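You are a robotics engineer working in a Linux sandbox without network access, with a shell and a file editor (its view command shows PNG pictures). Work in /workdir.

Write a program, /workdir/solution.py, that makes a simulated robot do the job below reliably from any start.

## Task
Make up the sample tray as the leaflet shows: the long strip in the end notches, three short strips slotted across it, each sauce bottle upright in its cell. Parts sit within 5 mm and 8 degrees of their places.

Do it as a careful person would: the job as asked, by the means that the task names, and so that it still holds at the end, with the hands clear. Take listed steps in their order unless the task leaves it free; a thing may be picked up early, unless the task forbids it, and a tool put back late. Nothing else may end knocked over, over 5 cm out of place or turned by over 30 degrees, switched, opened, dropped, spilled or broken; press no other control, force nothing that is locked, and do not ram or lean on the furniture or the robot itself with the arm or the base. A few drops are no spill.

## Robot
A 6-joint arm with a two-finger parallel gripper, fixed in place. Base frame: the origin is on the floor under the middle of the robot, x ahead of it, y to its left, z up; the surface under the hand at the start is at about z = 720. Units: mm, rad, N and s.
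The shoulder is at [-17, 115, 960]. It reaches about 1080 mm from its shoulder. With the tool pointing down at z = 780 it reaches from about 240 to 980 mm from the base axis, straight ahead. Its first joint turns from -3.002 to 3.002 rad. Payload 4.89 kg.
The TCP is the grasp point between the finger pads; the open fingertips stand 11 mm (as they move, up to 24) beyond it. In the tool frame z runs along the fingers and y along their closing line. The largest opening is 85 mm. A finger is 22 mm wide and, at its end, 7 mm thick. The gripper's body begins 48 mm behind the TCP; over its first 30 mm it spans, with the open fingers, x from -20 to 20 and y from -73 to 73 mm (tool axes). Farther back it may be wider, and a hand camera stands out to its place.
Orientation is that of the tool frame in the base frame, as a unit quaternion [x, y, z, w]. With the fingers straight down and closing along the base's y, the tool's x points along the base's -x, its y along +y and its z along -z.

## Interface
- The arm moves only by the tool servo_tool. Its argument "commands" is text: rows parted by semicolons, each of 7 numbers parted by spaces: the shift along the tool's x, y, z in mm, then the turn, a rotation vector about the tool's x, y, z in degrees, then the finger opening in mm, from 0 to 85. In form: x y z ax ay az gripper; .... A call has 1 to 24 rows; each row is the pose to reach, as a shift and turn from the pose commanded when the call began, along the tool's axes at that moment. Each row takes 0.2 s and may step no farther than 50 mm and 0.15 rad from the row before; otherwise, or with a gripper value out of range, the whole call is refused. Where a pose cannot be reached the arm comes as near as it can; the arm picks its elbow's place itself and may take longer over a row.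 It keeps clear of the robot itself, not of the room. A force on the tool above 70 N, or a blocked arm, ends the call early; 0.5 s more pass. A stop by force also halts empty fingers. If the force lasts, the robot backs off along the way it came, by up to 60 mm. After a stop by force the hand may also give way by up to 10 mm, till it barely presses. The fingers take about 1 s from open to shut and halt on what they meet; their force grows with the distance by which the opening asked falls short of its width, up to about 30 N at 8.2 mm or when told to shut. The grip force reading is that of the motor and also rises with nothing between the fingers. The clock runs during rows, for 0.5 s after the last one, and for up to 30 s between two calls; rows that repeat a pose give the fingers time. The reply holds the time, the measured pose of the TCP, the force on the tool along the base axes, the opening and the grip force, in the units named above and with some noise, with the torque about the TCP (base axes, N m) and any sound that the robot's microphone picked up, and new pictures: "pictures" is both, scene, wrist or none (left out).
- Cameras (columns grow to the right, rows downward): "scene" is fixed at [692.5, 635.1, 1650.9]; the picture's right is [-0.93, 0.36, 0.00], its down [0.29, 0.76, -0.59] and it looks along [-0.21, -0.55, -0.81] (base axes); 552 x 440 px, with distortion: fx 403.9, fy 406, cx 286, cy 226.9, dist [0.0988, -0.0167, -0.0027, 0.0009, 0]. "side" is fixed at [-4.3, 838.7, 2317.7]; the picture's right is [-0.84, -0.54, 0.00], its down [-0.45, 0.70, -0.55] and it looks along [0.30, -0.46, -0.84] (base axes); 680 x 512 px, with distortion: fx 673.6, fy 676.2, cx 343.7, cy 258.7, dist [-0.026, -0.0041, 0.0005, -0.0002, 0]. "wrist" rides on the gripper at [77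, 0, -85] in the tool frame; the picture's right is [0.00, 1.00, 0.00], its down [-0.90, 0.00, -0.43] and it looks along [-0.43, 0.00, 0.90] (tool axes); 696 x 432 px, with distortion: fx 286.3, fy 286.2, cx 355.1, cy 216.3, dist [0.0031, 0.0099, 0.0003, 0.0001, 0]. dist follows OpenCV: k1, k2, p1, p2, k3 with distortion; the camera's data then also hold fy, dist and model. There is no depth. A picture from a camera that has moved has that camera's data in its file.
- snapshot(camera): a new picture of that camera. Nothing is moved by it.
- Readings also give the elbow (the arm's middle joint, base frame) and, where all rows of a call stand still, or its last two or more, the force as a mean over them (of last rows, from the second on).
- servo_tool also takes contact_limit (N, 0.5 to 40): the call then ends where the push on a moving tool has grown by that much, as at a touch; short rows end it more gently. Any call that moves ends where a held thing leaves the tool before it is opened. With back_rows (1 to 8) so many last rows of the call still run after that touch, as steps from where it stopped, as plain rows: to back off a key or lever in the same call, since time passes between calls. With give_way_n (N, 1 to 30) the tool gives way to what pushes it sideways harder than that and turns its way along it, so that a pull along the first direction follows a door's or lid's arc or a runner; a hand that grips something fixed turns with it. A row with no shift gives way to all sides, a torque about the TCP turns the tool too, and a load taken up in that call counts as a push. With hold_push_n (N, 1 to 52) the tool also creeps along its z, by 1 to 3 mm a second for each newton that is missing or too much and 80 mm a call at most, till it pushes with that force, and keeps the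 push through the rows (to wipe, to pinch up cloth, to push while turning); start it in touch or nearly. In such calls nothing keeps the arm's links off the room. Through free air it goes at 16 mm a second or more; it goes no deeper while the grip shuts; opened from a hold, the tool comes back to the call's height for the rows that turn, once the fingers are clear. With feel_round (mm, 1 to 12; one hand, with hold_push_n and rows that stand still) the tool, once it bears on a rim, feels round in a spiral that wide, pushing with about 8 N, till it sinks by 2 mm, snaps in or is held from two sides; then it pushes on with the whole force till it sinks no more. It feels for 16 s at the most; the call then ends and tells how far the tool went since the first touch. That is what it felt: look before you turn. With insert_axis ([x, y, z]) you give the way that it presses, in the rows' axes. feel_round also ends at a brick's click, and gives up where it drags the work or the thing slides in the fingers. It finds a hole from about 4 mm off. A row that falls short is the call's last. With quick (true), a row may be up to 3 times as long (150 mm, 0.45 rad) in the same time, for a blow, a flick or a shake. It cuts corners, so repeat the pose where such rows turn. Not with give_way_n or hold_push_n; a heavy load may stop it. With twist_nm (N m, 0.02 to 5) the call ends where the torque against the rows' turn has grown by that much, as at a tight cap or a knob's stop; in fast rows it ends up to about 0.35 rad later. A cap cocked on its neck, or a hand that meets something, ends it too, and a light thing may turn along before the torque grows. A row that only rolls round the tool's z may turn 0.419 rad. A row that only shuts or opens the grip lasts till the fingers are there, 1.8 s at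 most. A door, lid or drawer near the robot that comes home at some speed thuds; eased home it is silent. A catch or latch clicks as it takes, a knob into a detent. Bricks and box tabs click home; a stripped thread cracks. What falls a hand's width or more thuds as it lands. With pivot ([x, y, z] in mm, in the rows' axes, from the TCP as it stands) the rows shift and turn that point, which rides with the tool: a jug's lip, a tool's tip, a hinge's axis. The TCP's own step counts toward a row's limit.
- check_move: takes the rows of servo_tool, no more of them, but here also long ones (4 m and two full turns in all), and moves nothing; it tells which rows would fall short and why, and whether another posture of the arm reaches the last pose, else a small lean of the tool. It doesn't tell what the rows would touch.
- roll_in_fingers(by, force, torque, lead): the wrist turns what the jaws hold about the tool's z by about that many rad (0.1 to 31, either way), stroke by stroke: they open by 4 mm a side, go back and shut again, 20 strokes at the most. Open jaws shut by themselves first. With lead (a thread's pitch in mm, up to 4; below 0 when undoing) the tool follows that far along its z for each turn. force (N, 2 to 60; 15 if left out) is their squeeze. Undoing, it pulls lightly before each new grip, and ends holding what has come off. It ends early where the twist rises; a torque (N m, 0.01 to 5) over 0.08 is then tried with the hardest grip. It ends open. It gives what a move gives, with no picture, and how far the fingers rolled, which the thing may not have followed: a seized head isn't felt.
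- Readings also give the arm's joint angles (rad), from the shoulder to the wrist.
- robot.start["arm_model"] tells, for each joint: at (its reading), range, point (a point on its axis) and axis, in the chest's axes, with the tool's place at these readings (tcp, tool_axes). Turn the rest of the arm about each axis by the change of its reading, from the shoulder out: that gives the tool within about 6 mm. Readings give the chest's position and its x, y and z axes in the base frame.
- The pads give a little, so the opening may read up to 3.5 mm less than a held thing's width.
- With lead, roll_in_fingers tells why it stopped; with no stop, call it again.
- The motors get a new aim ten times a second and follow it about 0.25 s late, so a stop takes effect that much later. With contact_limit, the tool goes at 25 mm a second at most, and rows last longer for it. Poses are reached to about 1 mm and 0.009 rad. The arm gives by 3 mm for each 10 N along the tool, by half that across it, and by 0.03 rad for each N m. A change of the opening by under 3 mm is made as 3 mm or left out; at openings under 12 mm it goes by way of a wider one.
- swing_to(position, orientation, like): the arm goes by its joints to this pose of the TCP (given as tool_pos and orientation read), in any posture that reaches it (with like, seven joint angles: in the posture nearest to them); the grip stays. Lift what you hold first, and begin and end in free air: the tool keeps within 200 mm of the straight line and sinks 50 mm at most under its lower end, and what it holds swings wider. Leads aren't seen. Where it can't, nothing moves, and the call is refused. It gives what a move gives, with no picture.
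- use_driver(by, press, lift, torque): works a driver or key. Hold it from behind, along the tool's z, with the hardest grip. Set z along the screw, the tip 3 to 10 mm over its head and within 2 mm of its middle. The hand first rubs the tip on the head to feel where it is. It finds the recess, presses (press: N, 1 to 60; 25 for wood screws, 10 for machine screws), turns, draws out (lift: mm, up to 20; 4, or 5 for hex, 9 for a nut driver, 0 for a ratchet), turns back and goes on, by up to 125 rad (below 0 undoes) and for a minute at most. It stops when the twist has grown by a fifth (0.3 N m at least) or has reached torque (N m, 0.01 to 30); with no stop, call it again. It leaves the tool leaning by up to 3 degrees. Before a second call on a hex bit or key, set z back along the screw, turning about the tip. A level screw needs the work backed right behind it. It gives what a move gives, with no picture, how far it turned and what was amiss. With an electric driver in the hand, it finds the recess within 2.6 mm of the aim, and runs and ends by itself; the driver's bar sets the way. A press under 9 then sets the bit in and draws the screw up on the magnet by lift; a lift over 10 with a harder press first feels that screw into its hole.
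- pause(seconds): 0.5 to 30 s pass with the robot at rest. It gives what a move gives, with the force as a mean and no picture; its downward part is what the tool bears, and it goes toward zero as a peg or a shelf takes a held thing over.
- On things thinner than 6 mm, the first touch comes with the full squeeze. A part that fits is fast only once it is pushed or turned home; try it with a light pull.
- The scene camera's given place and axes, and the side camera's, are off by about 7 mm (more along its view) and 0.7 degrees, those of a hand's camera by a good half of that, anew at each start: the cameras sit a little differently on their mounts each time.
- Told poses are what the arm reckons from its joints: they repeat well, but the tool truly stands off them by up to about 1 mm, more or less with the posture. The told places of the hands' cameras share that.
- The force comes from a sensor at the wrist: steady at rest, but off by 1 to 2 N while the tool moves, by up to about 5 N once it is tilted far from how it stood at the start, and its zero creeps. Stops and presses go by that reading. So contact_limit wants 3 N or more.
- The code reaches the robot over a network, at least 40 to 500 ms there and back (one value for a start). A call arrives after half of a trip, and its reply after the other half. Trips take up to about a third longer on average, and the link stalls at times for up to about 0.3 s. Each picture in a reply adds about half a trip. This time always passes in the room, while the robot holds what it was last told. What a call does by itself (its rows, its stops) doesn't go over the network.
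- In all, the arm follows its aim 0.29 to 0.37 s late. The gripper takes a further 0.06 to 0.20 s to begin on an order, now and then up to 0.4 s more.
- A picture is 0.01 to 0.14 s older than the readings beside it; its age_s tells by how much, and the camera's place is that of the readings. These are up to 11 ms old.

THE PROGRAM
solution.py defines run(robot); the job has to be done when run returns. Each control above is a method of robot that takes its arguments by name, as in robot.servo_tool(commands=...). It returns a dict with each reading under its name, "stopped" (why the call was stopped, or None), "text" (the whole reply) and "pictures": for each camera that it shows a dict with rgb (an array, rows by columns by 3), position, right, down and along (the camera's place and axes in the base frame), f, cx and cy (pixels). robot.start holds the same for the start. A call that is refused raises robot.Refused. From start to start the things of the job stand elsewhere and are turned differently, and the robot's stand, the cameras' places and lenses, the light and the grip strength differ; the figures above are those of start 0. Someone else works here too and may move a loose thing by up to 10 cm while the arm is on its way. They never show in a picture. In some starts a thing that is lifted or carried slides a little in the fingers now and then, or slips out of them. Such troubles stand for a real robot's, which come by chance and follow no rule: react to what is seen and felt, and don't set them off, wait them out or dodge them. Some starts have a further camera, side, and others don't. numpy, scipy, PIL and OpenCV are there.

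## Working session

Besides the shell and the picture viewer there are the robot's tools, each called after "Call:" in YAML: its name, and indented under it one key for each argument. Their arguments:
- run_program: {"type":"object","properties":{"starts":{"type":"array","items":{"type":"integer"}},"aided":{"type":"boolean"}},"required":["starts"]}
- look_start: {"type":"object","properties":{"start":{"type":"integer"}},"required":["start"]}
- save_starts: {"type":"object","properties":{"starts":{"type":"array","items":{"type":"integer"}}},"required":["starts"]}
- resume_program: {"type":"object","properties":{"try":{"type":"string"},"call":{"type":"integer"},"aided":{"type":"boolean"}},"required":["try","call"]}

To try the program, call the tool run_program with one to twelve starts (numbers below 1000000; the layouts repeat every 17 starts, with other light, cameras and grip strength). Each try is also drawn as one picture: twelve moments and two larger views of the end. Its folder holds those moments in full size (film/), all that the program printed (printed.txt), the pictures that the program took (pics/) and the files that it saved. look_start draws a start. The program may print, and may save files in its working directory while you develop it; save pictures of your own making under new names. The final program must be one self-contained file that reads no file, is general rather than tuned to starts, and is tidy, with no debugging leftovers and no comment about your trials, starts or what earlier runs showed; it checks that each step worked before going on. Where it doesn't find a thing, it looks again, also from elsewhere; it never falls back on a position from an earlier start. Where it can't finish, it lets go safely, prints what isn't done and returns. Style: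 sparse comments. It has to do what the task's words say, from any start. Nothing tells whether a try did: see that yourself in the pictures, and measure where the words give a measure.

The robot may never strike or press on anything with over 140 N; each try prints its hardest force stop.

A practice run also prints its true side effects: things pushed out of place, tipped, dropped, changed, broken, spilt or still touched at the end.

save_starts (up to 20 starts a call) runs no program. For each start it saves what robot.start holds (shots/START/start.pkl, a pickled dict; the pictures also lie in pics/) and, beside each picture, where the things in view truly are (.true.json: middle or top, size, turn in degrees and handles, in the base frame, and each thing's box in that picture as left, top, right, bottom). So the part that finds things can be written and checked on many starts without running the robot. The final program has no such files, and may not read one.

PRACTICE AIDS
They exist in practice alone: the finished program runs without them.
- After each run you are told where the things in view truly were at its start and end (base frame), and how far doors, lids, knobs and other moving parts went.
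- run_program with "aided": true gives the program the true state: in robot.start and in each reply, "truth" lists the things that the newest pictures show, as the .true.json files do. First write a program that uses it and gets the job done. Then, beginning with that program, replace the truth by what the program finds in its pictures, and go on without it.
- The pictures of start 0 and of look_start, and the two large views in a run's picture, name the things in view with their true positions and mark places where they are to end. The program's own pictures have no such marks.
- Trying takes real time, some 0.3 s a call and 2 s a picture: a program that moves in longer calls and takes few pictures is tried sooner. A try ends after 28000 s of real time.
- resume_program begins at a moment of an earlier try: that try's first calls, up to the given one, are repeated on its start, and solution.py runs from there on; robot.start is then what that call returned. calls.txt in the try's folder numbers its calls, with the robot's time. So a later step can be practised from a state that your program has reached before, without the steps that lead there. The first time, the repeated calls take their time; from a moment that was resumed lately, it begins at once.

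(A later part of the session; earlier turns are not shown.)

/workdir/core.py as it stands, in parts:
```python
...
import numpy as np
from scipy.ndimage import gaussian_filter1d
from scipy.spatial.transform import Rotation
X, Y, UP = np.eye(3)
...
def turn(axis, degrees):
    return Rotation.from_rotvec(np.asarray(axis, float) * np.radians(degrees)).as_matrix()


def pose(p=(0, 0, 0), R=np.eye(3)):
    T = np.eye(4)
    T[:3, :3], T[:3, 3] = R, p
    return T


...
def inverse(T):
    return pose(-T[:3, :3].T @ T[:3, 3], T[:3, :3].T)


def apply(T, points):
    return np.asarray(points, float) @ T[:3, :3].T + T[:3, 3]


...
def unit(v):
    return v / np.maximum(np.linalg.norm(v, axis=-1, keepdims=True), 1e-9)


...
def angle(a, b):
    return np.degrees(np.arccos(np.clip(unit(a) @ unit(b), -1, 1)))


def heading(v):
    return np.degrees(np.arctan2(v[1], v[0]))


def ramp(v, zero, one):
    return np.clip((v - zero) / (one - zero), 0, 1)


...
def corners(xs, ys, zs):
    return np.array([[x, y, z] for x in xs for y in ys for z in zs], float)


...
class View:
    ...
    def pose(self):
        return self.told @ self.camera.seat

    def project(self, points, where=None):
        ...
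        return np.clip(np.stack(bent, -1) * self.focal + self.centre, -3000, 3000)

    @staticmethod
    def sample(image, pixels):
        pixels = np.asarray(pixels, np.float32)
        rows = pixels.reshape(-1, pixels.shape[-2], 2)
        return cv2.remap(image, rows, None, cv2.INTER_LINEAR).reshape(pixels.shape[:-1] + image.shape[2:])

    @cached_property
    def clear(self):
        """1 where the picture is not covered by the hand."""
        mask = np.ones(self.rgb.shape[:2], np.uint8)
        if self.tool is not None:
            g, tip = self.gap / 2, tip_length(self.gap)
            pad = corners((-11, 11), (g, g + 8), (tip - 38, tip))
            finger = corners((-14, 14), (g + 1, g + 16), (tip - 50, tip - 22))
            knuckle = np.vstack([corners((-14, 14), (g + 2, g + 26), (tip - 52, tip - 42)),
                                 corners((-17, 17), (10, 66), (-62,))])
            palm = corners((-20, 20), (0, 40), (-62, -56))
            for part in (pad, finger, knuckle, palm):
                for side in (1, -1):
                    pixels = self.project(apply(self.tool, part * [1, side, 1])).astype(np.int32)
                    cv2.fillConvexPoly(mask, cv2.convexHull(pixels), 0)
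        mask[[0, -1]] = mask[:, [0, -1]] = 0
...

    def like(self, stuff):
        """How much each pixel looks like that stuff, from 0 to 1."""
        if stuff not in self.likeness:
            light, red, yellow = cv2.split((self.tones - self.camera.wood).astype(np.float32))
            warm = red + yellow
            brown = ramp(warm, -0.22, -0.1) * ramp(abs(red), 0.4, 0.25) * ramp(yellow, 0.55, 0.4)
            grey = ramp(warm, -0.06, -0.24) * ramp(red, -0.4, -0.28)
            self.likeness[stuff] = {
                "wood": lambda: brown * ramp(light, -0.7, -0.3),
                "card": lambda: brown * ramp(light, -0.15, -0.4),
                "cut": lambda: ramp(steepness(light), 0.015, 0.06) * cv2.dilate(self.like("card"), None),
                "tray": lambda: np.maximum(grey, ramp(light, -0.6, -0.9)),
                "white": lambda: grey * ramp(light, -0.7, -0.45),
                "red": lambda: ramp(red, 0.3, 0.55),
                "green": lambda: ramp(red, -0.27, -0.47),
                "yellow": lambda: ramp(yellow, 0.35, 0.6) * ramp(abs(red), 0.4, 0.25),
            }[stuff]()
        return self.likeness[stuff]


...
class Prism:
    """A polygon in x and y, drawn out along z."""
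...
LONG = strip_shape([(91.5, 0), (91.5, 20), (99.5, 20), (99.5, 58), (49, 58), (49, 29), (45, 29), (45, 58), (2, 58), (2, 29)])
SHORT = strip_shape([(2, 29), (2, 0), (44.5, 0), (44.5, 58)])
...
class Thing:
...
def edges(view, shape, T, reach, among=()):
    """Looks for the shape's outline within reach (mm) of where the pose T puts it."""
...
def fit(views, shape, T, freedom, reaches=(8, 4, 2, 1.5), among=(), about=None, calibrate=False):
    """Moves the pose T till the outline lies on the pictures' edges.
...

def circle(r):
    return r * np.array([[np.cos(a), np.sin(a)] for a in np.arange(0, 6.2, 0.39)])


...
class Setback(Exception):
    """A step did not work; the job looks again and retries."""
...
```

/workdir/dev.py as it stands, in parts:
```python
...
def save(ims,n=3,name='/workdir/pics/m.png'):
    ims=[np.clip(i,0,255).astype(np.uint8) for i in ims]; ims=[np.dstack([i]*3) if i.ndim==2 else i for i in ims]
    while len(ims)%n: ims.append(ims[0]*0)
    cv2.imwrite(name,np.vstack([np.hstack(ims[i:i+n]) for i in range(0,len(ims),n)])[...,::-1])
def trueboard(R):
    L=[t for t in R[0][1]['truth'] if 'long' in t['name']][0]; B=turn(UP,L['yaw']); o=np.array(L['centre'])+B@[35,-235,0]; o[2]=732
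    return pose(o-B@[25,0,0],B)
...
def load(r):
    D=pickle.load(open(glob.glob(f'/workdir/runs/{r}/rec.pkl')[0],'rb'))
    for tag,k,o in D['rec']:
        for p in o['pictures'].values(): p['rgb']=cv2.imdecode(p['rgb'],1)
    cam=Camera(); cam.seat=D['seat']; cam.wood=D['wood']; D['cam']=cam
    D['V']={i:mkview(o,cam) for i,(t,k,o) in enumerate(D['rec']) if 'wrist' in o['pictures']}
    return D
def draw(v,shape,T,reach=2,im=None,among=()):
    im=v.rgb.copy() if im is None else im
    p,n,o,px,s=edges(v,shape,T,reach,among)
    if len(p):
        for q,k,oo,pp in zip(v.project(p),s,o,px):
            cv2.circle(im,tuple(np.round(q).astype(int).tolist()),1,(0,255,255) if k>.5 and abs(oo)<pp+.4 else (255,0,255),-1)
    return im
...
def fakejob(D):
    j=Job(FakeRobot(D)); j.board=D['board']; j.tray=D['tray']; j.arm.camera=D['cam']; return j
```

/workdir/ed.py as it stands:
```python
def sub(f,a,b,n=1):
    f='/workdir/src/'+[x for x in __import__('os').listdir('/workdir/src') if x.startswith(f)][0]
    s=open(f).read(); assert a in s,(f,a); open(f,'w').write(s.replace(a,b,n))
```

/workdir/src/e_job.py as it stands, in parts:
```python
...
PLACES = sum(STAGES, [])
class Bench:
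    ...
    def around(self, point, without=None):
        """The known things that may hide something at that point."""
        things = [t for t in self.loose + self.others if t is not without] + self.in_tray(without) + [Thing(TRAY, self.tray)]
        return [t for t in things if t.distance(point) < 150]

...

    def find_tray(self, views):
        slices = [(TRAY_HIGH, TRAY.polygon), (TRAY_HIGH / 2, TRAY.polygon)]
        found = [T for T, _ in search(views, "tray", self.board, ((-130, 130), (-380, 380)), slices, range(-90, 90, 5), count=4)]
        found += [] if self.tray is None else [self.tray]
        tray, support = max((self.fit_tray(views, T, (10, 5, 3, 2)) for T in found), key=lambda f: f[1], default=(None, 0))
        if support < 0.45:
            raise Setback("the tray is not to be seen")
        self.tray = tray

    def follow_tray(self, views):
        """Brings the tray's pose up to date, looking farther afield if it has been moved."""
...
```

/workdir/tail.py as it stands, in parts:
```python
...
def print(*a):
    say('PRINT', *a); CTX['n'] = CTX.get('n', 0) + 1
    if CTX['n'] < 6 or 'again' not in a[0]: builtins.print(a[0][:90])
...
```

Call:
run_program:
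  starts: [3,4,5,8,19,21]
  aided: true

```text
start 3: the program ran to its end; ended at 190 s after 87 calls; force stops 0; side effects: none; picture: runs/012_start3/film.png
truly, at the start (base frame, mm): long divider strip middle [615.0, 367.0, 763.0], turned 0.0 degrees; short divider strip middle [585.0, 417.0, 763.0], turned 0.0 degrees; short divider strip middle [585.0, 467.0, 763.0], turned 0.0 degrees; short divider strip middle [585.0, 517.0, 763.0], turned 0.0 degrees; red sauce bottle middle [494.0, 185.0, 794.0], turned 142.0 degrees; yellow sauce bottle middle [513.0, -77.0, 794.0], turned 120.0 degrees; green sauce bottle middle [528.0, -267.0, 794.0], turned 111.0 degrees; white sauce bottle middle [560.0, 35.0, 794.0], turned 94.0 degrees; red sauce bottle middle [605.0, -218.0, 794.0], turned -90.0 degrees; yellow sauce bottle middle [700.0, -47.0, 794.0], turned -129.0 degrees; green sauce bottle middle [580.0, -89.0, 794.0], turned -174.0 degrees; white sauce bottle middle [635.0, -18.0, 794.0], turned 170.0 degrees; white sample tray middle [650.0, 132.0, 753.0], turned -90.0 degrees; bottle work board middle [625.0, 132.0, 733.0], turned -90.0 degrees
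truly, at the end (base frame, mm): long divider strip middle [650.0, 131.0, 765.0], turned 90.0 degrees; short divider strip middle [628.0, 109.0, 787.0], turned -27.0 degrees; short divider strip middle [612.0, 370.0, 747.0], turned 2.0 degrees; short divider strip middle [632.0, 284.0, 733.0], turned 0.0 degrees; red sauce bottle middle [494.0, 185.0, 794.0], turned 142.0 degrees; yellow sauce bottle middle [513.0, -77.0, 794.0], turned 120.0 degrees; green sauce bottle middle [528.0, -267.0, 794.0], turned 111.0 degrees; white sauce bottle middle [560.0, 35.0, 794.0], turned 94.0 degrees; red sauce bottle middle [605.0, -218.0, 794.0], turned -90.0 degrees; yellow sauce bottle middle [700.0, -47.0, 794.0], turned -129.0 degrees; green sauce bottle middle [580.0, -89.0, 794.0], turned -174.0 degrees; white sauce bottle middle [635.0, -18.0, 794.0], turned 170.0 degrees; white sample tray middle [650.0, 132.0, 753.0], turned -90.0 degrees; bottle work board middle [625.0, 132.0, 733.0], turned -90.0 degrees; sample tray leaflet middle [990.0, 196.0, 853.0], turned -103.0 degrees
truly, parts that move: lid left corner tab turns from 85 (shut) to 0 (open) degrees: -0 at the start, -0 to -0 on the way, -0 at the end; lid left corner tab turns from 85 (shut) to 0 (open) degrees: -0 at the start, -0 to -0 on the way, -0 at the end

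start 4: the program ran to its end; ended at 189 s after 87 calls; force stops 0; side effects: none; picture: runs/012_start4/film.png
truly, at the start (base frame, mm): long divider strip middle [665.0, 417.0, 763.0], turned 0.0 degrees; short divider strip middle [635.0, 467.0, 763.0], turned 0.0 degrees; short divider strip middle [635.0, 517.0, 763.0], turned 0.0 degrees; short divider strip middle [635.0, 567.0, 763.0], turned 0.0 degrees; red sauce bottle middle [592.0, 208.0, 794.0], turned 108.0 degrees; yellow sauce bottle middle [555.0, -93.0, 794.0], turned -113.0 degrees; green sauce bottle middle [626.0, -265.0, 782.0], turned -78.0 degrees; white sauce bottle middle [738.0, 5.0, 794.0], turned -46.0 degrees; red sauce bottle middle [685.0, -198.0, 794.0], turned 77.0 degrees; yellow sauce bottle middle [756.0, -96.0, 794.0], turned -175.0 degrees; green sauce bottle middle [625.0, -133.0, 794.0], turned 169.0 degrees; white sauce bottle middle [551.0, 127.0, 794.0], turned 98.0 degrees; bottle work board middle [675.0, 182.0, 733.0], turned -90.0 degrees; white sample tray middle [700.0, 182.0, 753.0], turned -90.0 degrees
truly, at the end (base frame, mm): long divider strip middle [700.0, 181.0, 765.0], turned 90.0 degrees; short divider strip middle [689.0, 181.0, 792.0], turned -27.0 degrees; short divider strip middle [661.0, 420.0, 747.0], turned 0.0 degrees; short divider strip middle [679.0, 362.0, 733.0], turned 2.0 degrees; red sauce bottle middle [592.0, 208.0, 794.0], turned 108.0 degrees; yellow sauce bottle middle [555.0, -93.0, 794.0], turned -113.0 degrees; green sauce bottle middle [626.0, -265.0, 782.0], turned -78.0 degrees; white sauce bottle middle [738.0, 5.0, 794.0], turned -46.0 degrees; red sauce bottle middle [685.0, -198.0,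 794.0], turned 77.0 degrees; yellow sauce bottle middle [756.0, -96.0, 794.0], turned -175.0 degrees; green sauce bottle middle [625.0, -133.0, 794.0], turned 169.0 degrees; white sauce bottle middle [551.0, 127.0, 794.0], turned 98.0 degrees; white sample tray middle [700.0, 182.0, 753.0], turned -90.0 degrees; bottle work board middle [675.0, 182.0, 733.0], turned -90.0 degrees; sample tray leaflet middle [1032.0, 279.0, 853.0], turned -102.0 degrees
truly, parts that move: lid left corner tab turns from 85 (shut) to 0 (open) degrees: -0 at the start, -0 to -0 on the way, -0 at the end; lid left corner tab turns from 85 (shut) to 0 (open) degrees: -0 at the start, -0 to -0 on the way, -0 at the end; lid left corner tab turns from 85 (shut) to 0 (open) degrees: -0 at the start, -0 to -0 on the way, -0 at the end

start 5: the program ran to its end; ended at 199 s after 91 calls; force stops 0; side effects: none; picture: runs/012_start5/film.png
truly, at the start (base frame, mm): long divider strip middle [765.0, 417.0, 763.0], turned 0.0 degrees; short divider strip middle [735.0, 467.0, 763.0], turned 0.0 degrees; short divider strip middle [735.0, 517.0, 763.0], turned 0.0 degrees; short divider strip middle [735.0, 567.0, 763.0], turned 0.0 degrees; red sauce bottle middle [682.0, 181.0, 794.0], turned 34.0 degrees; yellow sauce bottle middle [633.0, -98.0, 794.0], turned 66.0 degrees; green sauce bottle middle [709.0, -260.0, 782.0], turned -2.0 degrees; white sauce bottle middle [635.0, 268.0, 794.0], turned 106.0 degrees; red sauce bottle middle [790.0, -224.0, 794.0], turned -143.0 degrees; yellow sauce bottle middle [746.0, 17.0, 794.0], turned 9.0 degrees; green sauce bottle middle [755.0, -88.0, 794.0], turned -90.0 degrees; white sauce bottle middle [648.0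, 106.0, 794.0], turned -16.0 degrees
truly, at the end (base frame, mm): long divider strip middle [800.0, 183.0, 765.0], turned -90.0 degrees; short divider strip middle [788.0, 182.0, 791.0], turned -28.0 degrees; short divider strip middle [755.0, 421.0, 747.0], turned 0.0 degrees; short divider strip middle [776.0, 355.0, 733.0], turned 0.0 degrees; red sauce bottle middle [682.0, 181.0, 794.0], turned 34.0 degrees; yellow sauce bottle middle [633.0, -98.0, 794.0], turned 66.0 degrees; green sauce bottle middle [709.0, -260.0, 782.0], turned -2.0 degrees; white sauce bottle middle [635.0, 268.0, 794.0], turned 106.0 degrees; red sauce bottle middle [790.0, -224.0, 794.0], turned -143.0 degrees; yellow sauce bottle middle [746.0, 17.0, 794.0], turned 9.0 degrees; green sauce bottle middle [755.0, -88.0, 794.0], turned -90.0 degrees; white sauce bottle middle [648.0, 106.0, 794.0], turned -16.0 degrees; white sample tray middle [800.0, 182.0, 753.0], turned -90.0 degrees; bottle work board middle [775.0, 182.0, 733.0], turned -90.0 degrees; sample tray leaflet middle [1117.0, 168.0, 853.0], turned -94.0 degrees
truly, parts that move: lid left corner tab turns from 85 (shut) to 0 (open) degrees: -0 at the start, -0 to -0 on the way, -0 at the end; lid left corner tab turns from 85 (shut) to 0 (open) degrees: -0 at the start, -0 to -0 on the way, -0 at the end

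start 8: the program ran to its end; ended at 195 s after 90 calls; force stops 0; side effects: none; picture: runs/012_start8/film.png
truly, at the start (base frame, mm): long divider strip middle [715.0, 367.0, 763.0], turned 0.0 degrees; short divider strip middle [685.0, 417.0, 763.0], turned 0.0 degrees; short divider strip middle [685.0, 467.0, 763.0], turned 0.0 degrees; short divider strip middle [685.0, 517.0, 763.0], turned 0.0 degrees; red sauce bottle middle [705.0, -61.0, 794.0], turned -23.0 degrees; yellow sauce bottle middle [620.0, -138.0, 794.0], turned -90.0 degrees; green sauce bottle middle [646.0, -246.0, 794.0], turned -132.0 degrees; white sauce bottle middle [641.0, 88.0, 794.0], turned 6.0 degrees; red sauce bottle middle [675.0, -317.0, 782.0], turned 122.0 degrees; yellow sauce bottle middle [781.0, -146.0, 794.0], turned 96.0 degrees; green sauce bottle middle [716.0, -188.0, 794.0], turned -61.0 degrees; white sauce bottle middle [795.0, -6.0, 794.0], turned -134.0 degrees; white sample tray middle [750.0, 132.0, 753.0], turned -90.0 degrees; bottle work board middle [725.0, 132.0, 733.0], turned -90.0 degrees
truly, at the end (base frame, mm): long divider strip middle [674.0, 261.0, 733.0], turned 60.0 degrees; short divider strip middle [755.0, 183.0, 759.0], turned -122.0 degrees; short divider strip middle [723.0, 194.0, 776.0], turned -23.0 degrees; short divider strip middle [713.0, 447.0, 747.0], turned 4.0 degrees; red sauce bottle middle [705.0, -61.0, 794.0], turned -23.0 degrees; yellow sauce bottle middle [620.0, -138.0, 794.0], turned -90.0 degrees; green sauce bottle middle [646.0, -246.0, 794.0], turned -132.0 degrees; white sauce bottle middle [641.0, 88.0, 794.0], turned 6.0 degrees; red sauce bottle middle [675.0, -317.0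, 782.0], turned 122.0 degrees; yellow sauce bottle middle [781.0, -146.0, 794.0], turned 96.0 degrees; green sauce bottle middle [716.0, -188.0, 794.0], turned -61.0 degrees; white sauce bottle middle [795.0, -6.0, 794.0], turned -134.0 degrees; white sample tray middle [750.0, 132.0, 753.0], turned -90.0 degrees; bottle work board middle [725.0, 132.0, 733.0], turned -90.0 degrees; sample tray leaflet middle [1037.0, 208.0, 853.0], turned -101.0 degrees
truly, parts that move: lid left corner tab turns from 85 (shut) to 0 (open) degrees: -0 at the start, -0 to -0 on the way, -0 at the end; lid left corner tab turns from 85 (shut) to 0 (open) degrees: -0 at the start, -0 to -0 on the way, -0 at the end; lid left corner tab turns from 85 (shut) to 0 (open) degrees: -0 at the start, -0 to -0 on the way, -0 at the end

start 19: the program ran to its end; ended at 230 s after 93 calls; force stops 0; side effects: none; picture: runs/012_start19/film.png
truly, at the start (base frame, mm): long divider strip middle [665.0, 317.0, 763.0], turned 0.0 degrees; short divider strip middle [635.0, 367.0, 763.0], turned 0.0 degrees; short divider strip middle [635.0, 417.0, 763.0], turned 0.0 degrees; short divider strip middle [635.0, 467.0, 763.0], turned 0.0 degrees; red sauce bottle middle [597.0, -65.0, 794.0], turned -179.0 degrees; yellow sauce bottle middle [537.0, -156.0, 794.0], turned 0.0 degrees; green sauce bottle middle [595.0, -325.0, 794.0], turned 166.0 degrees; white sauce bottle middle [528.0, -6.0, 794.0], turned 2.0 degrees; red sauce bottle middle [677.0, -292.0, 794.0], turned -143.0 degrees; yellow sauce bottle middle [741.0, -96.0, 794.0], turned 80.0 degrees; green sauce bottle middle [655.0, -188.0, 794.0], turned -90.0 degrees; white sauce bottle middle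 [578.0, 141.0, 794.0], turned 16.0 degrees
truly, at the end (base frame, mm): long divider strip middle [699.0, 83.0, 765.0], turned 90.0 degrees; short divider strip middle [686.0, 86.0, 791.0], turned -33.0 degrees; short divider strip middle [678.0, 298.0, 745.0], turned 13.0 degrees; short divider strip middle [686.0, 230.0, 733.0], turned 17.0 degrees; red sauce bottle middle [597.0, -65.0, 794.0], turned -178.0 degrees; yellow sauce bottle middle [537.0, -156.0, 794.0], turned 0.0 degrees; green sauce bottle middle [595.0, -325.0, 794.0], turned 166.0 degrees; white sauce bottle middle [528.0, -6.0, 794.0], turned 2.0 degrees; red sauce bottle middle [677.0, -292.0, 794.0], turned -143.0 degrees; yellow sauce bottle middle [741.0, -96.0, 794.0], turned 80.0 degrees; green sauce bottle middle [655.0, -188.0, 794.0], turned -90.0 degrees; white sauce bottle middle [578.0, 141.0, 794.0], turned 16.0 degrees; white sample tray middle [699.0, 82.0, 753.0], turned -90.0 degrees; bottle work board middle [675.0, 82.0, 733.0], turned -90.0 degrees; sample tray leaflet middle [1029.0, 17.0, 853.0], turned -72.0 degrees
truly, parts that move: lid left corner tab turns from 85 (shut) to 0 (open) degrees: -0 at the start, -0 to -0 on the way, -0 at the end; lid left corner tab turns from 85 (shut) to 0 (open) degrees: -0 at the start, -0 to -0 on the way, -0 at the end; lid left corner tab turns from 85 (shut) to 0 (open) degrees: -0.1 at the start, -0.1 to -0.1 on the way, -0.1 at the end; lid left corner tab turns from 85 (shut) to 0 (open) degrees: -0.1 at the start, -0.1 to -0.1 on the way, -0.1 at the end

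start 21: the program ran to its end; ended at 12 s after 5 calls; force stops 0; side effects: none; picture: runs/012_start21/film.png
truly, at the start (base frame, mm): long divider strip middle [665.0, 417.0, 763.0], turned 0.0 degrees; short divider strip middle [635.0, 467.0, 763.0], turned 0.0 degrees; short divider strip middle [635.0, 517.0, 763.0], turned 0.0 degrees; short divider strip middle [635.0, 567.0, 763.0], turned 0.0 degrees; red sauce bottle middle [592.0, 208.0, 794.0], turned 108.0 degrees; yellow sauce bottle middle [555.0, -93.0, 794.0], turned -113.0 degrees; green sauce bottle middle [626.0, -265.0, 782.0], turned -78.0 degrees; white sauce bottle middle [738.0, 5.0, 794.0], turned -47.0 degrees; red sauce bottle middle [685.0, -198.0, 794.0], turned 77.0 degrees; yellow sauce bottle middle [756.0, -96.0, 794.0], turned -175.0 degrees; green sauce bottle middle [625.0, -133.0, 794.0], turned 169.0 degrees; white sauce bottle middle [551.0, 127.0, 794.0], turned 98.0 degrees; bottle work board middle [675.0, 182.0, 733.0], turned -90.0 degrees; white sample tray middle [700.0, 182.0, 753.0], turned -90.0 degrees
truly, at the end (base frame, mm): long divider strip middle [665.0, 417.0, 763.0], turned 0.0 degrees; short divider strip middle [635.0, 467.0, 763.0], turned 0.0 degrees; short divider strip middle [635.0, 517.0, 763.0], turned 0.0 degrees; short divider strip middle [635.0, 567.0, 763.0], turned 0.0 degrees; red sauce bottle middle [592.0, 208.0, 794.0], turned 108.0 degrees; yellow sauce bottle middle [555.0, -93.0, 794.0], turned -113.0 degrees; green sauce bottle middle [626.0, -265.0, 782.0], turned -78.0 degrees; white sauce bottle middle [738.0, 5.0, 794.0], turned -47.0 degrees; red sauce bottle middle [685.0, -198.0, 794.0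], turned 77.0 degrees; yellow sauce bottle middle [756.0, -96.0, 794.0], turned -175.0 degrees; green sauce bottle middle [625.0, -133.0, 794.0], turned 169.0 degrees; white sauce bottle middle [551.0, 127.0, 794.0], turned 98.0 degrees; rubber ball middle [760.0, -168.0, 754.0], turned -90.0 degrees
Traceback (most recent call last):
  File "solution.py", line 1065, in run
    try: _run(Proxy(robot))
         ~~~~^^^^^^^^^^^^^^
  File "solution.py", line 1074, in _run
    job.get_bearings()
    ~~~~~~~~~~~~~~~~^^
  File "solution.py", line 1035, in g
    try: r = f(self, *a, **k)
             ~^^^^^^^^^^^^^^^
  File "solution.py", line 678, in get_bearings
    self.find_tray(views)
    ~~~~~~~~~~~~~~^^^^^^^
  File "solution.py", line 698, in find_tray
    raise Setback("the tray is not to be seen")
<run_path>.Setback: the tray is not to be seen
```

```bash
cd /workdir; cat runs/012_start21/log.txt | head -6 | cut -c1-150; grep -h dropped runs/012_*/log.txt; python - <<'E'
from dev import *
D=load('012_start21'); V=D['V']; B=trueboard([(0,D['rec'][0][2])]); print(D['wood'],(inverse(B)@D['board'])[:3,3],heading((inverse(B)@D['board'])[:3,0]))
save([V[3].rgb,V[3].like('tray')*255],2)
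E
```

```text
  1 get_bearings
  6  tray 5 [28.5 -0.7  0. ] yaw 0.52 d 3.6 s=0.44 
  6  tray 5 [28.  27.9 -0. ] yaw 0.89 d 6.2 s=0.31 
  6  tray 5 [ 28.7 -18.2  -0. ] yaw 0.50 d 4.5 s=0.30 
  6  tray 5 [25.9 49.7 -0. ] yaw 2.54 d 4.8 s=0.23 
  6 Traceback (most recent call last):
 50 dropped [([12.0, 3.0, 59.0], -33.0, 101)]
 70 dropped [([3.0, 216.0, 13.0], 14.0, 107)]
 90 dropped [([12.0, 147.0, 1.0], 17.0, 90)]
 44 dropped [([4.0, -24.0, 55.0], -27.0, 100)]
 64 dropped [([-13.0, 237.0, 15.0], 2.0, 90)]
 84 dropped [([7.0, 151.0, 1.0], 0.0, 90)]
 44 dropped [([14.0, -1.0, 60.0], -27.0, 100)]
 64 dropped [([-13.0, 238.0, 15.0], 0.0, 90)]
 84 dropped [([5.0, 180.0, 1.0], 2.0, 90)]
 45 dropped [([14.0, -1.0, 59.0], -28.0, 100)]
 65 dropped [([-19.0, 238.0, 15.0], 0.0, 90)]
 87 dropped [([2.0, 172.0, 1.0], 0.0, 90)]
 27 dropped [([12.0, 88.0, 71.0], 55.0, 0)]
 47 dropped [([-50.0, 129.0, 1.0], 60.0, 90), ([38.0, 59.0, 30.0], -117.0, 86)]
 67 dropped [([31.0, 50.0, 27.0], -122.0, 88), ([-1.0, 61.0, 44.0], -23.0, 90)]
 87 dropped [([-1.0, 61.0, 44.0], -23.0, 90), ([-11.0, 314.0, 15.0], 4.0, 90)]
[5.08 0.13 0.29] [-2.9  -2.76  0.  ] 0.1855909577000879
```

View /workdir/pics/m.png

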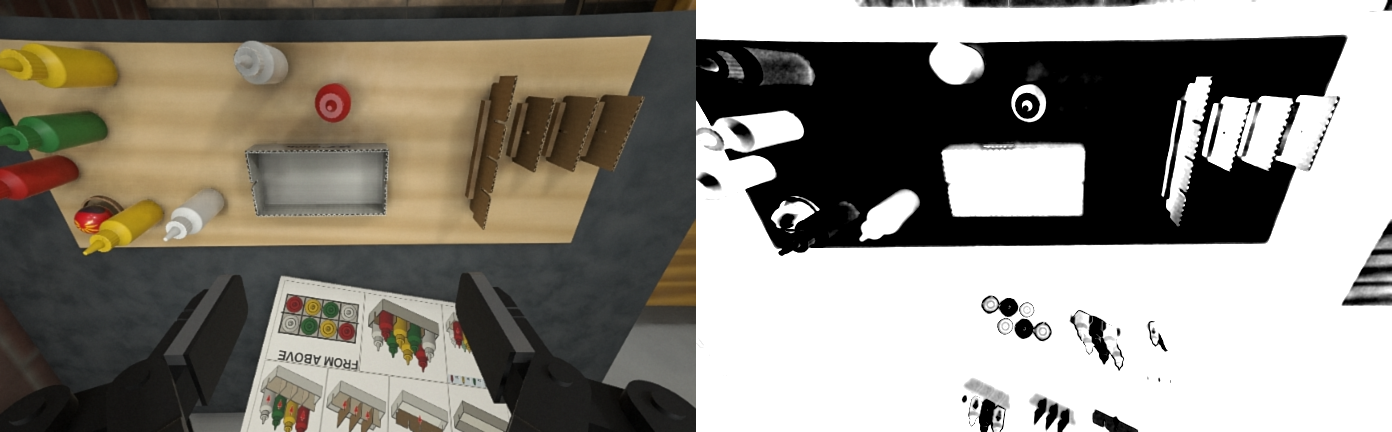

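```bash
cd /workdir && python - <<'E'
from dev import *
from ed import sub
sub('e',"    def find_tray(self, views):","    def find_tray(self, views, least=0.45):")
sub('e',"if support < 0.45:\n            raise Setback(\"the tray is not to be seen\")\n        self.tray = tray\n\n    def follow","if support < least:\n            raise Setback(\"the tray is not to be seen\")\n        self.tray = tray\n\n    def follow")
sub('e',"        self.find_tray(views)\n        near =","        self.find_tray(views, least=0.15)\n        near =")
ims=[]
for r,ks in (('012_start3',(1,2,3)),('012_start19',(1,2,3)),('012_start8',(0,1,2))):
    D=load(r)
    for k in ks:
        i=[i for i in D['V'] if D['rec'][i][0]=='near%d'%k][0]; v=D['V'][i]
        ims.append(v.rgb[40:330,130:580])
save(ims,3)
E
```

```text
(no output)
```

View /workdir/pics/m.png

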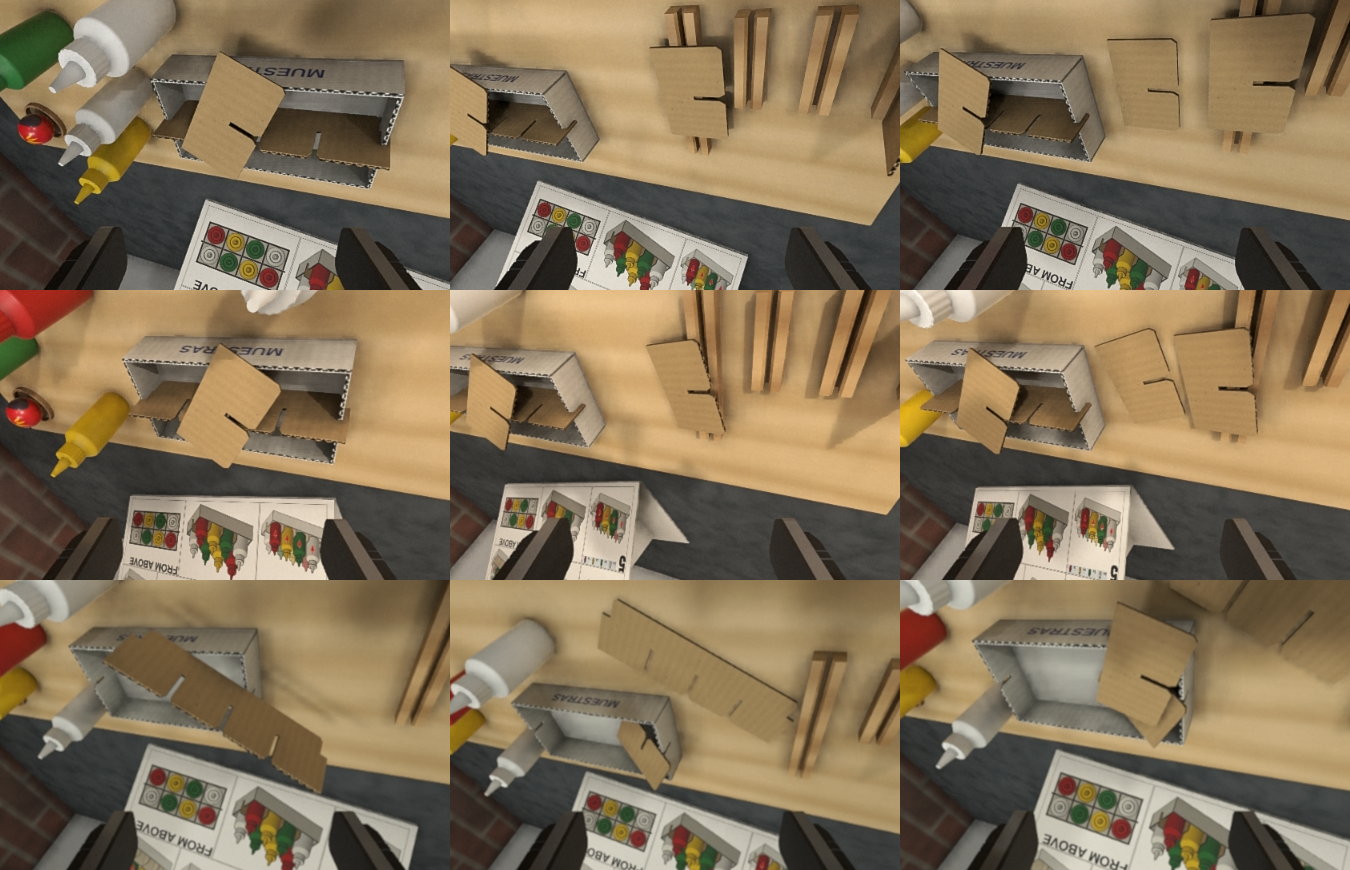

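```bash
cd /workdir && python - <<'E'
from ed import sub
sub('b','''    def like(self, stuff):''','''    @cached_property
    def grain(self):
        """The structure tensor (xx, xy, yy) of the tones, scaled to nearly 1 on edges and 0 on plain faces."""
        dx, dy = (cv2.Sobel(self.tones, -1, *order) / 8 for order in ((1, 0), (0, 1)))
        tensor = np.dstack([(dx * dx).sum(2), (dx * dy).sum(2), (dy * dy).sum(2)])
        return cv2.GaussianBlur(tensor / (tensor[..., :1] + tensor[..., 2:] + 0.02 ** 2), (0, 0), 1.5)

    def like(self, stuff):''')
sub('b','''"card": lambda: brown * ramp(light, -0.15, -0.4),''','''"card": lambda: brown * ramp(light, 0.1, -0.3),
                "brown": lambda: brown,''')
sub('b','''cv2.dilate(self.like("card"), None)''','''cv2.dilate(brown * ramp(light, -0.15, -0.4), None)''')
sub('c','''def circle(r):''','''def search_planes(views, shape, planes, area, count, cell=2.5):
    """The poses in which the strip, lying in one of these planes, best matches the pictures' edges."""
    xs, ys = (np.arange(low, high, cell) for low, high in area)
    grid = np.stack(np.meshgrid(xs, ys, [0]), -1)[:, :, 0]
    yaws = np.arange(0, 360, 5 if shape is LONG else 10)
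    face = corners(np.linspace(-1, 1, 24) * (shape.length / 2 - 12), np.linspace(-20, 20, 9), [0])
    kernels = np.zeros((2, len(yaws), len(ys), len(xs)), np.complex64)
    for k, yaw in enumerate(yaws):
        R = turn(UP, yaw)
        directions = (shape.tangents @ R.T @ [1, 1j, 0]) ** 2
        for kernel, points, values in ((kernels[0, k], shape.points, -directions.conj()), (kernels[1, k], face, 1)):
            i, j, _ = np.round(-points @ R.T / cell).astype(int).T
            np.add.at(kernel, (j, i), values / len(points))
    kernels = fft2(kernels)
    results = []
    for plane in planes:
        lines, plain, seen = 0, 0, 0
        for view in views:
            pixels = view.project(apply(plane, grid))
            sight = apply(inverse(plane), view.pose[:3, 3]) - grid
            weight = view.sample(view.clear, pixels) * ramp(abs(unit(sight)[..., 2]), 0.1, 0.4)
            (uy, vy), (ux, vx) = (np.moveaxis(np.gradient(pixels, axis=a), -1, 0) for a in (0, 1))
            xx, xy, yy = np.moveaxis(view.sample(view.grain, pixels), -1, 0)
            u, v = ux + 1j * uy, vx + 1j * vy
            trace = xx * abs(u) ** 2 + 2 * xy * (u * v.conj()).real + yy * abs(v) ** 2
            lines += weight * (xx + yy) * (xx * u * u + 2 * xy * u * v + yy * v * v) / (trace + 1e-9)
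            plain += weight * (view.sample(view.like("brown"), pixels) - 1 - xx - yy)
            seen += weight
        maps = fft2((np.array([lines, 0.5 * plain]) / np.maximum(seen, 1.5)).astype(np.complex64))
        scores = ifft2(maps[0] * kernels[0] + maps[1] * kernels[1]).real
        best = scores.max(0)
        for _ in range(3):
            j, i = np.unravel_index(best.argmax(), best.shape)
            results.append((plane @ pose(grid[j, i], turn(UP, yaws[scores[:, j, i].argmax()])), best[j, i]))
            best[np.linalg.norm(grid - grid[j, i], axis=2) < 30] = -1
    return sorted(results, key=lambda r: -r[1])[:count]


def circle(r):''')
sub('a',"from scipy.ndimage","from scipy.fft import fft2, ifft2\nfrom scipy.ndimage")
E
cat > t13.py <<'E'
from dev import *
import time
def cases():
    for r in ('012_start3','012_start4','012_start5','012_start19','012_start8'):
        D=load(r); S=pickle.load(open(f'runs/{r}/state.pkl','rb'))
        for k,s in S.items():
            j=fakejob(D); j.filled=[PLACES[i] for i in s['filled']]
            sh={t.name:t.shape for t in PLACES}; j.loose=[Thing(sh[n],T) for n,T in s['loose']]
            j.rails=[Thing(Prism(p,0,14,None,(),10),T) for p,T in s['rails']]
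            G=lambda tag:[v for i,v in D['V'].items() if D['rec'][i][0]==tag]
            tr=[t for t in [o for tag,_,o in D['rec'] if tag=='near%d'%k][0]['truth'] if 'div' in t['name']]
            yield r,k,j,G('ov%d'%k),G('near%d'%k),tr,s['new'][0]
def show(j,T,tr):
    t=min(tr,key=lambda t:np.linalg.norm(T[:3,3]-t['centre'])); e=T[:3,3]-t['centre']
    return 'X' if np.linalg.norm(e)>12 else '%s/%d-%d'%(e.round().astype(int),angle(T[:3,1],UP),t['tilt'])
if __name__=='__main__':
  for r,k,j,ov,near,tr,new in cases():
    shape=LONG if 'long' in new['name'] else SHORT; t0=time.time()
    c=search_planes(ov,shape,[j.board@pose(z*UP) for z in (-10,2,15,30,45,60)],((-220,220),(-600,600)),6)
    t1=time.time(); print(r,k,apply(inverse(j.board),new['centre']).round(),new['tilt'],'%.1fs'%(t1-t0),end=' ')
    for T,sc in c:
        T,s=fit(ov,shape,T,(10,10,10,10,10,10),(6,4,2,1.5),j.around(T[:3,3])); print('| %.2f %.2f'%(sc,s),show(j,T,tr),end='')
    print()
E
python t13.py
```

```text
012_start3 1 [  4. -24.  55.] 100 1.2s | 0.34 0.17 X| 0.28 0.17 X| 0.25 0.17 X| 0.23 0.22 X| 0.22 0.34 X| 0.20 0.00 X
012_start3 2 [-13. 237.  15.] 90 0.9s | 0.34 0.36 X| 0.30 0.36 X| 0.30 0.39 [ 1 -1  4]/91-90| 0.26 0.36 X| 0.24 0.27 X| 0.21 0.27 X
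012_start3 3 [  7. 151.   1.] 90 0.8s | 0.30 0.42 X| 0.28 0.55 [0 0 3]/92-90| 0.27 0.96 X| 0.27 0.94 X| 0.26 0.42 X| 0.26 0.96 X
012_start4 1 [14. -1. 60.] 100 0.8s | 0.27 0.24 X| 0.22 0.23 X| 0.22 0.00 X| 0.22 0.00 X| 0.22 0.00 X| 0.21 0.19 X
012_start4 2 [-13. 238.  15.] 90 0.8s | 0.33 0.34 X| 0.30 0.34 X| 0.27 0.34 [ 1  6 -2]/92-90| 0.24 0.33 X| 0.24 0.21 X| 0.22 0.34 X
012_start4 3 [  5. 180.   1.] 90 0.8s | 0.28 0.33 X| 0.27 0.51 [ 1 -1 -4]/100-90| 0.26 0.90 X| 0.25 0.33 X| 0.25 0.65 [-2 -1  1]/92-90| 0.25 0.95 X
012_start5 1 [14. -1. 59.] 100 0.7s | 0.34 0.16 X| 0.31 0.16 X| 0.29 0.17 X| 0.24 0.00 X| 0.24 0.00 X| 0.24 0.00 X
012_start5 2 [-19. 238.  15.] 90 0.8s | 0.33 0.22 X| 0.33 0.25 [0 6 1]/86-90| 0.30 0.22 X| 0.25 0.22 X| 0.25 0.19 X| 0.22 0.35 X
012_start5 3 [  2. 172.   1.] 90 0.8s | 0.36 0.46 [-2  1  0]/88-90| 0.35 0.35 [-2  4  0]/87-90| 0.32 0.27 X| 0.28 0.27 X| 0.26 0.95 X| 0.26 0.88 X
012_start19 1 [12.  3. 59.] 101 0.8s | 0.35 0.21 X| 0.30 0.21 X| 0.30 0.21 X| 0.27 0.16 X| 0.26 0.23 X| 0.24 0.29 X
012_start19 2 [  3. 216.  13.] 107 0.8s | 0.34 0.17 X| 0.31 0.17 X| 0.26 0.17 X| 0.26 0.18 X| 0.23 0.33 [ 2 -1 -2]/99-107| 0.23 0.43 [ 3 -2 -4]/102-107
012_start19 3 [ 12. 147.   1.] 90 0.8s | 0.33 0.16 X| 0.30 0.15 X| 0.24 0.15 X| 0.24 0.14 X| 0.23 0.26 X| 0.22 0.31 [ 2 -4  1]/99-107
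012_start8 0 [12. 88. 71.] 0 1.1s | 0.31 0.30 X| 0.31 0.20 X| 0.30 0.30 X| 0.28 0.26 X| 0.26 0.00 X| 0.25 0.25 X
012_start8 1 [-50. 129.   1.] 90 1.0s | 0.31 0.31 X| 0.31 0.32 X| 0.29 0.49 [ 0  1 -1]/90-90| 0.28 0.31 X| 0.26 0.26 X| 0.25 0.26 X
012_start8 2 [31. 50. 27.] 88 0.8s | 0.41 0.35 [3 2 1]/89-90| 0.35 0.42 X| 0.32 0.42 X| 0.29 0.25 X| 0.27 0.42 X| 0.27 0.39 [-3 -2  2]/93-90
012_start8 3 [-1. 61. 44.] 90 0.8s | 0.40 0.52 [0 1 0]/87-90| 0.33 0.42 X| 0.33 0.39 [0 0 0]/87-90| 0.29 0.42 X| 0.27 0.42 X| 0.26 0.36 X
```

```bash
cd /workdir && cat > t14.py <<'E'
from t13 import *
ims=[]
for r,k,j,ov,near,tr,new in cases():
    if (r,k) not in (('012_start3',3),('012_start19',3),('012_start8',2)): continue
    v=max(ov,key=lambda v:-np.linalg.norm((v.pose[:3,3]-new['centre'])[:2]))
    c=np.round(v.project(np.array([new['centre']]))[0]).astype(int); sl=np.s_[max(c[1]-90,0):max(c[1]-90,0)+180,c[0]-130:c[0]+130]
    g=v.grain; ims+=[cv2.resize(x[sl],None,fx=2,fy=2) for x in (v.rgb,(g[...,0]+g[...,2])*255,v.like('brown')*255)]
    print([round(float(np.linalg.norm(v.pose[:3,3]-new['centre']))) for v in ov])
save(ims,3)
E
python t14.py
```

```text
[487, 443, 450, 536, 658]
[498, 453, 456, 539, 657]
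[582, 478, 429, 465, 533]
```

View /workdir/pics/m.png

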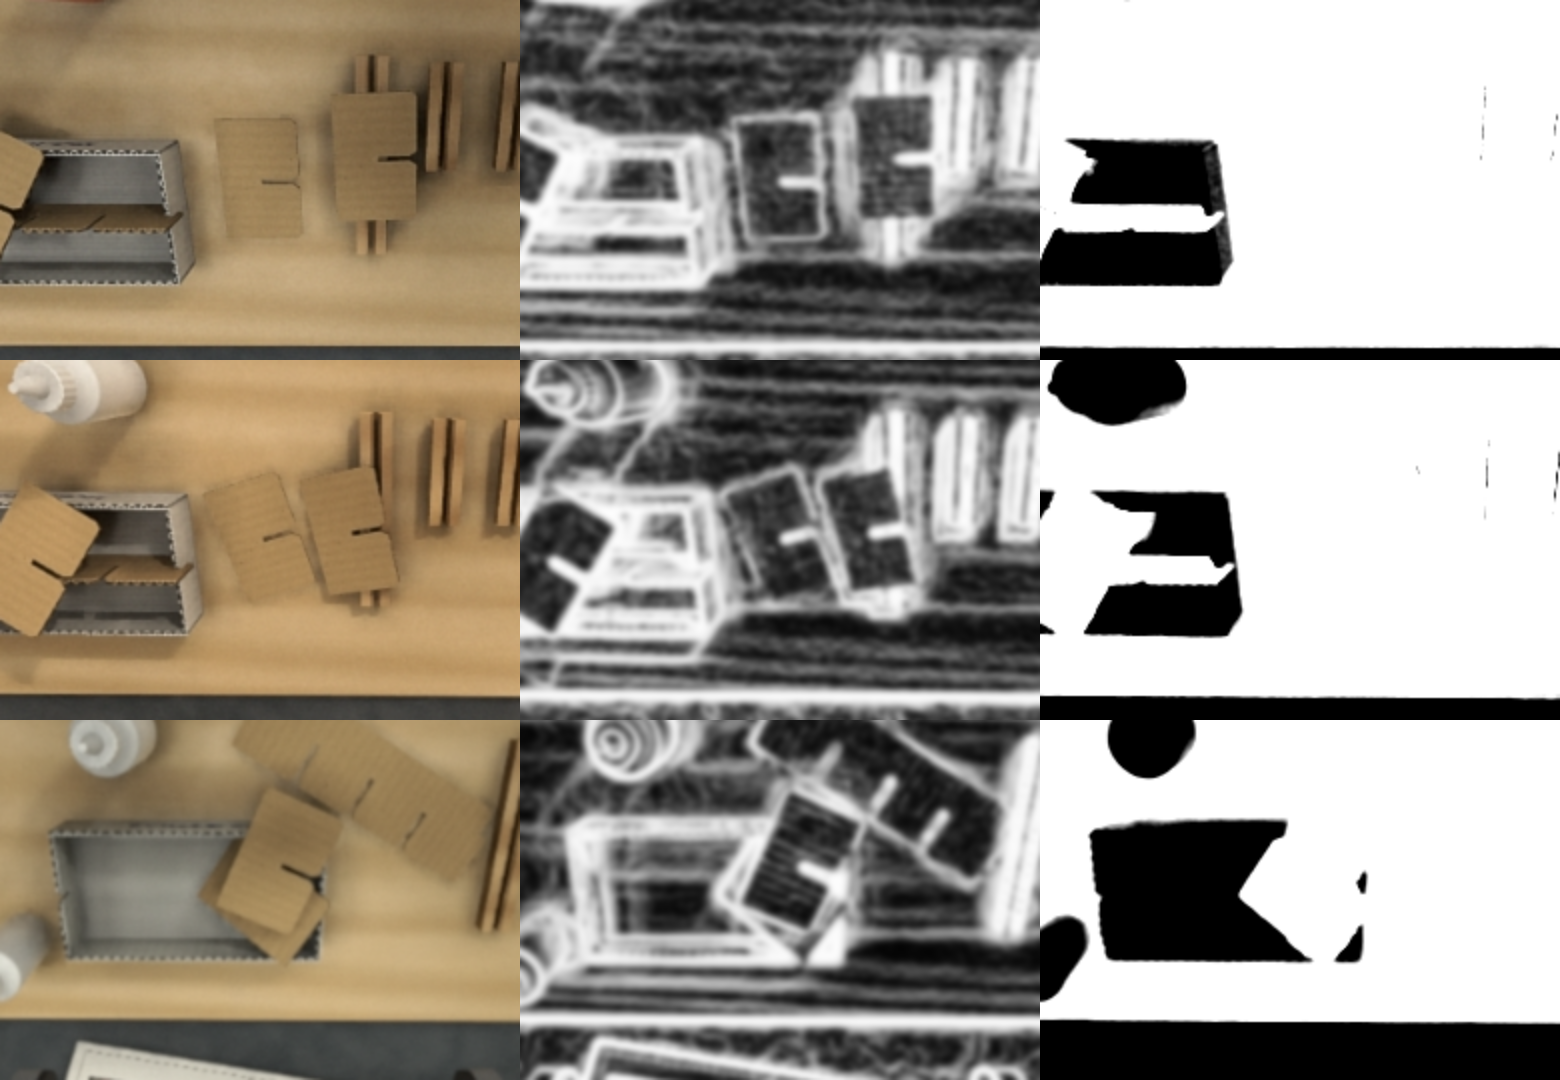

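```bash
cd /workdir && python - <<'E'
from ed import sub
sub('c',"ramp(abs(unit(sight)[..., 2]), 0.1, 0.4)","(abs(sight[..., 2]) * 450 / (sight ** 2).sum(2)) ** 3")
sub('c',"np.maximum(seen, 1.5)","np.maximum(seen, 0.5)")
E
cat > t15.py <<'E'
from t13 import *
for r,k,j,ov,near,tr,new in cases():
    if r=='012_start4': continue
    shape=LONG if 'long' in new['name'] else SHORT; t0=time.time()
    c=search_planes(ov,shape,[j.board@pose(z*UP) for z in (-10,2,15,30,45,60)],((-200,200),(-520,520)),5)
    t1=time.time(); print(r[4:],k,apply(inverse(j.board),new['centre']).round().astype(int),end=' ')
    for T,sc in c:
        T2,s=fit(ov,shape,T,(10,10,10,10,10,10),(6,4,2,1.5),j.around(T[:3,3])); print('| %.2f %.2f'%(sc,s),'OK' if show(j,T2,tr)!='X' else apply(inverse(j.board),T[:3,3]).round().astype(int).tolist(),end='')
    print()
E
python t15.py
```

```text
start3 1 [  4 -24  55] | 0.33 0.17 [-117, 375, 2]| 0.30 0.17 [-120, 378, -10]| 0.26 0.17 [-115, 373, 15]| 0.26 0.00 [-172, -75, 30]| 0.25 0.00 [-172, -45, 30]
start3 2 [-13 237  15] | 0.34 0.36 [-120, 375, 2]| 0.32 0.36 [-120, 378, -10]| 0.31 0.36 [-120, 370, 15]| 0.27 0.39 OK| 0.26 0.65 OK
start3 3 [  7 151   1] | 0.31 0.60 OK| 0.30 0.42 [-120, 375, 2]| 0.28 0.42 [-120, 378, -10]| 0.26 0.55 OK| 0.24 0.60 OK
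start5 1 [14 -1 59] | 0.39 0.00 [-172, -142, 45]| 0.36 0.00 [-173, -172, 45]| 0.34 0.16 [-118, 375, 2]| 0.33 0.00 [-173, -112, 45]| 0.33 0.17 [-117, 372, 15]
start5 2 [-19 238  15] | 0.34 0.22 [-120, 375, 2]| 0.32 0.22 [-120, 377, -10]| 0.31 0.25 OK| 0.30 0.22 [-120, 370, 15]| 0.27 0.52 OK
start5 3 [  2 172   1] | 0.36 0.46 OK| 0.34 0.35 OK| 0.31 0.27 [-120, 372, 2]| 0.30 0.27 [-120, 377, -10]| 0.27 0.34 [-18, 240, 2]
start19 1 [12  3 59] | 0.35 0.21 [-120, 375, 2]| 0.32 0.18 [-172, -5, 45]| 0.32 0.21 [-120, 378, -10]| 0.32 0.21 [-117, 373, 15]| 0.31 0.24 [-175, 30, 30]
start19 2 [  3 216  13] | 0.34 0.17 [-120, 375, 2]| 0.33 0.17 [-120, 378, -10]| 0.31 0.62 OK| 0.31 0.17 [-120, 370, 15]| 0.27 0.33 OK
start19 3 [ 12 147   1] | 0.33 0.16 [-120, 375, 2]| 0.31 0.15 [-120, 378, -10]| 0.30 0.62 OK| 0.28 0.15 [-117, 373, 15]| 0.25 0.38 OK
start8 0 [12 88 71] | 0.34 0.09 [-178, 0, 15]| 0.33 0.08 [-178, 30, 15]| 0.33 0.09 [-178, 60, 15]| 0.33 0.06 [-173, 182, 45]| 0.32 0.07 [-180, -12, 2]
start8 1 [-50 129   1] | 0.32 0.31 [-120, 320, 2]| 0.31 0.32 [-120, 325, -10]| 0.31 0.49 OK| 0.30 0.31 [-120, 317, 15]| 0.26 0.31 [-120, 312, 30]
start8 2 [31 50 27] | 0.40 0.35 OK| 0.36 0.42 [-120, 375, 2]| 0.33 0.42 [-120, 377, -10]| 0.31 0.42 [-118, 372, 15]| 0.30 0.25 [70, 390, 2]
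start8 3 [-1 61 44] | 0.40 0.52 OK| 0.33 0.42 [-120, 375, 2]| 0.33 0.39 OK| 0.33 0.00 [-178, 50, 15]| 0.33 0.00 [-175, 122, 30]
```

```bash
cd /workdir && cat > t16.py <<'E'
from t13 import *
def direct(v,shape,T):
    p=apply(T,shape.points); t=shape.tangents@T[:3,:3].T; a=v.project(p); d=unit(v.project(p+t)-a); g=v.sample(v.grain,a)
    m=g[:,0]+g[:,2]; al=g[:,0]*d[:,1]**2-2*g[:,1]*d[:,0]*d[:,1]+g[:,2]*d[:,0]**2
    return m.mean(),(2*al-m).mean()
ims=[]
for r,k,j,ov,near,tr,new in cases():
    if r not in ('012_start3','012_start19'): continue
    c=np.array(new['centre']); F=pose(c,j.board[:3,:3])
    res=search_planes(near,SHORT,[F],((-90,90),(-90,90)),2)
    T,s=fit(near,SHORT,res[0][0],(10,10,10,10,10,10),(8,4,2,1.5),j.around(c))
    print(r,k,[round(float(x[1]),2) for x in res],round(s,2),show(j,T,tr),np.array([direct(v,SHORT,T) for v in near]).T.round(2).tolist(),np.array([direct(v,SHORT,T) for v in ov]).T.round(2).tolist())
    ims.append(draw(near[0],SHORT,T)[60:300,200:520])
save([cv2.resize(i,None,fx=1.5,fy=1.5) for i in ims],3)
E
python t16.py
```

```text
012_start3 1 [0.19, -0.0] 0.65 [0 1 0]/100-100 [[0.84, 0.87, 0.82, 0.81], [0.61, 0.64, 0.62, 0.62]] [[0.83, 0.86, 0.87, 0.83, 0.57], [0.59, 0.61, 0.64, 0.58, 0.37]]
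012_start3 2 [0.39, 0.16] 0.4 [-1  1  4]/96-90 [[0.6, 0.72, 0.78, 0.72], [0.36, 0.47, 0.41, 0.38]] [[0.0, 0.72, 0.84, 0.78, 0.75], [0.0, 0.44, 0.48, 0.4, 0.4]]
012_start3 3 [0.38, 0.12] 0.54 [ 1  1 -2]/90-90 [[0.7, 0.69, 0.64, 0.61], [0.52, 0.53, 0.43, 0.38]] [[0.69, 0.65, 0.66, 0.68, 0.33], [0.47, 0.42, 0.45, 0.39, 0.05]]
012_start19 1 [0.24, -0.01] 0.62 [ 0  1 -1]/101-101 [[0.83, 0.85, 0.87, 0.87], [0.61, 0.64, 0.67, 0.68]] [[0.88, 0.89, 0.9, 0.87, 0.84], [0.61, 0.64, 0.67, 0.61, 0.62]]
012_start19 2 [0.28, 0.11] 0.29 [0 0 0]/109-107 [[0.65, 0.67, 0.7, 0.69], [0.43, 0.43, 0.42, 0.43]] [[0.0, 0.75, 0.73, 0.74, 0.71], [0.0, 0.46, 0.41, 0.45, 0.41]]
012_start19 3 [0.31, 0.15] 0.31 [ 3  0 -4]/90-90 [[0.62, 0.64, 0.58, 0.58], [0.44, 0.44, 0.36, 0.36]] [[0.57, 0.57, 0.63, 0.61, 0.56], [0.33, 0.33, 0.39, 0.24, 0.12]]
```

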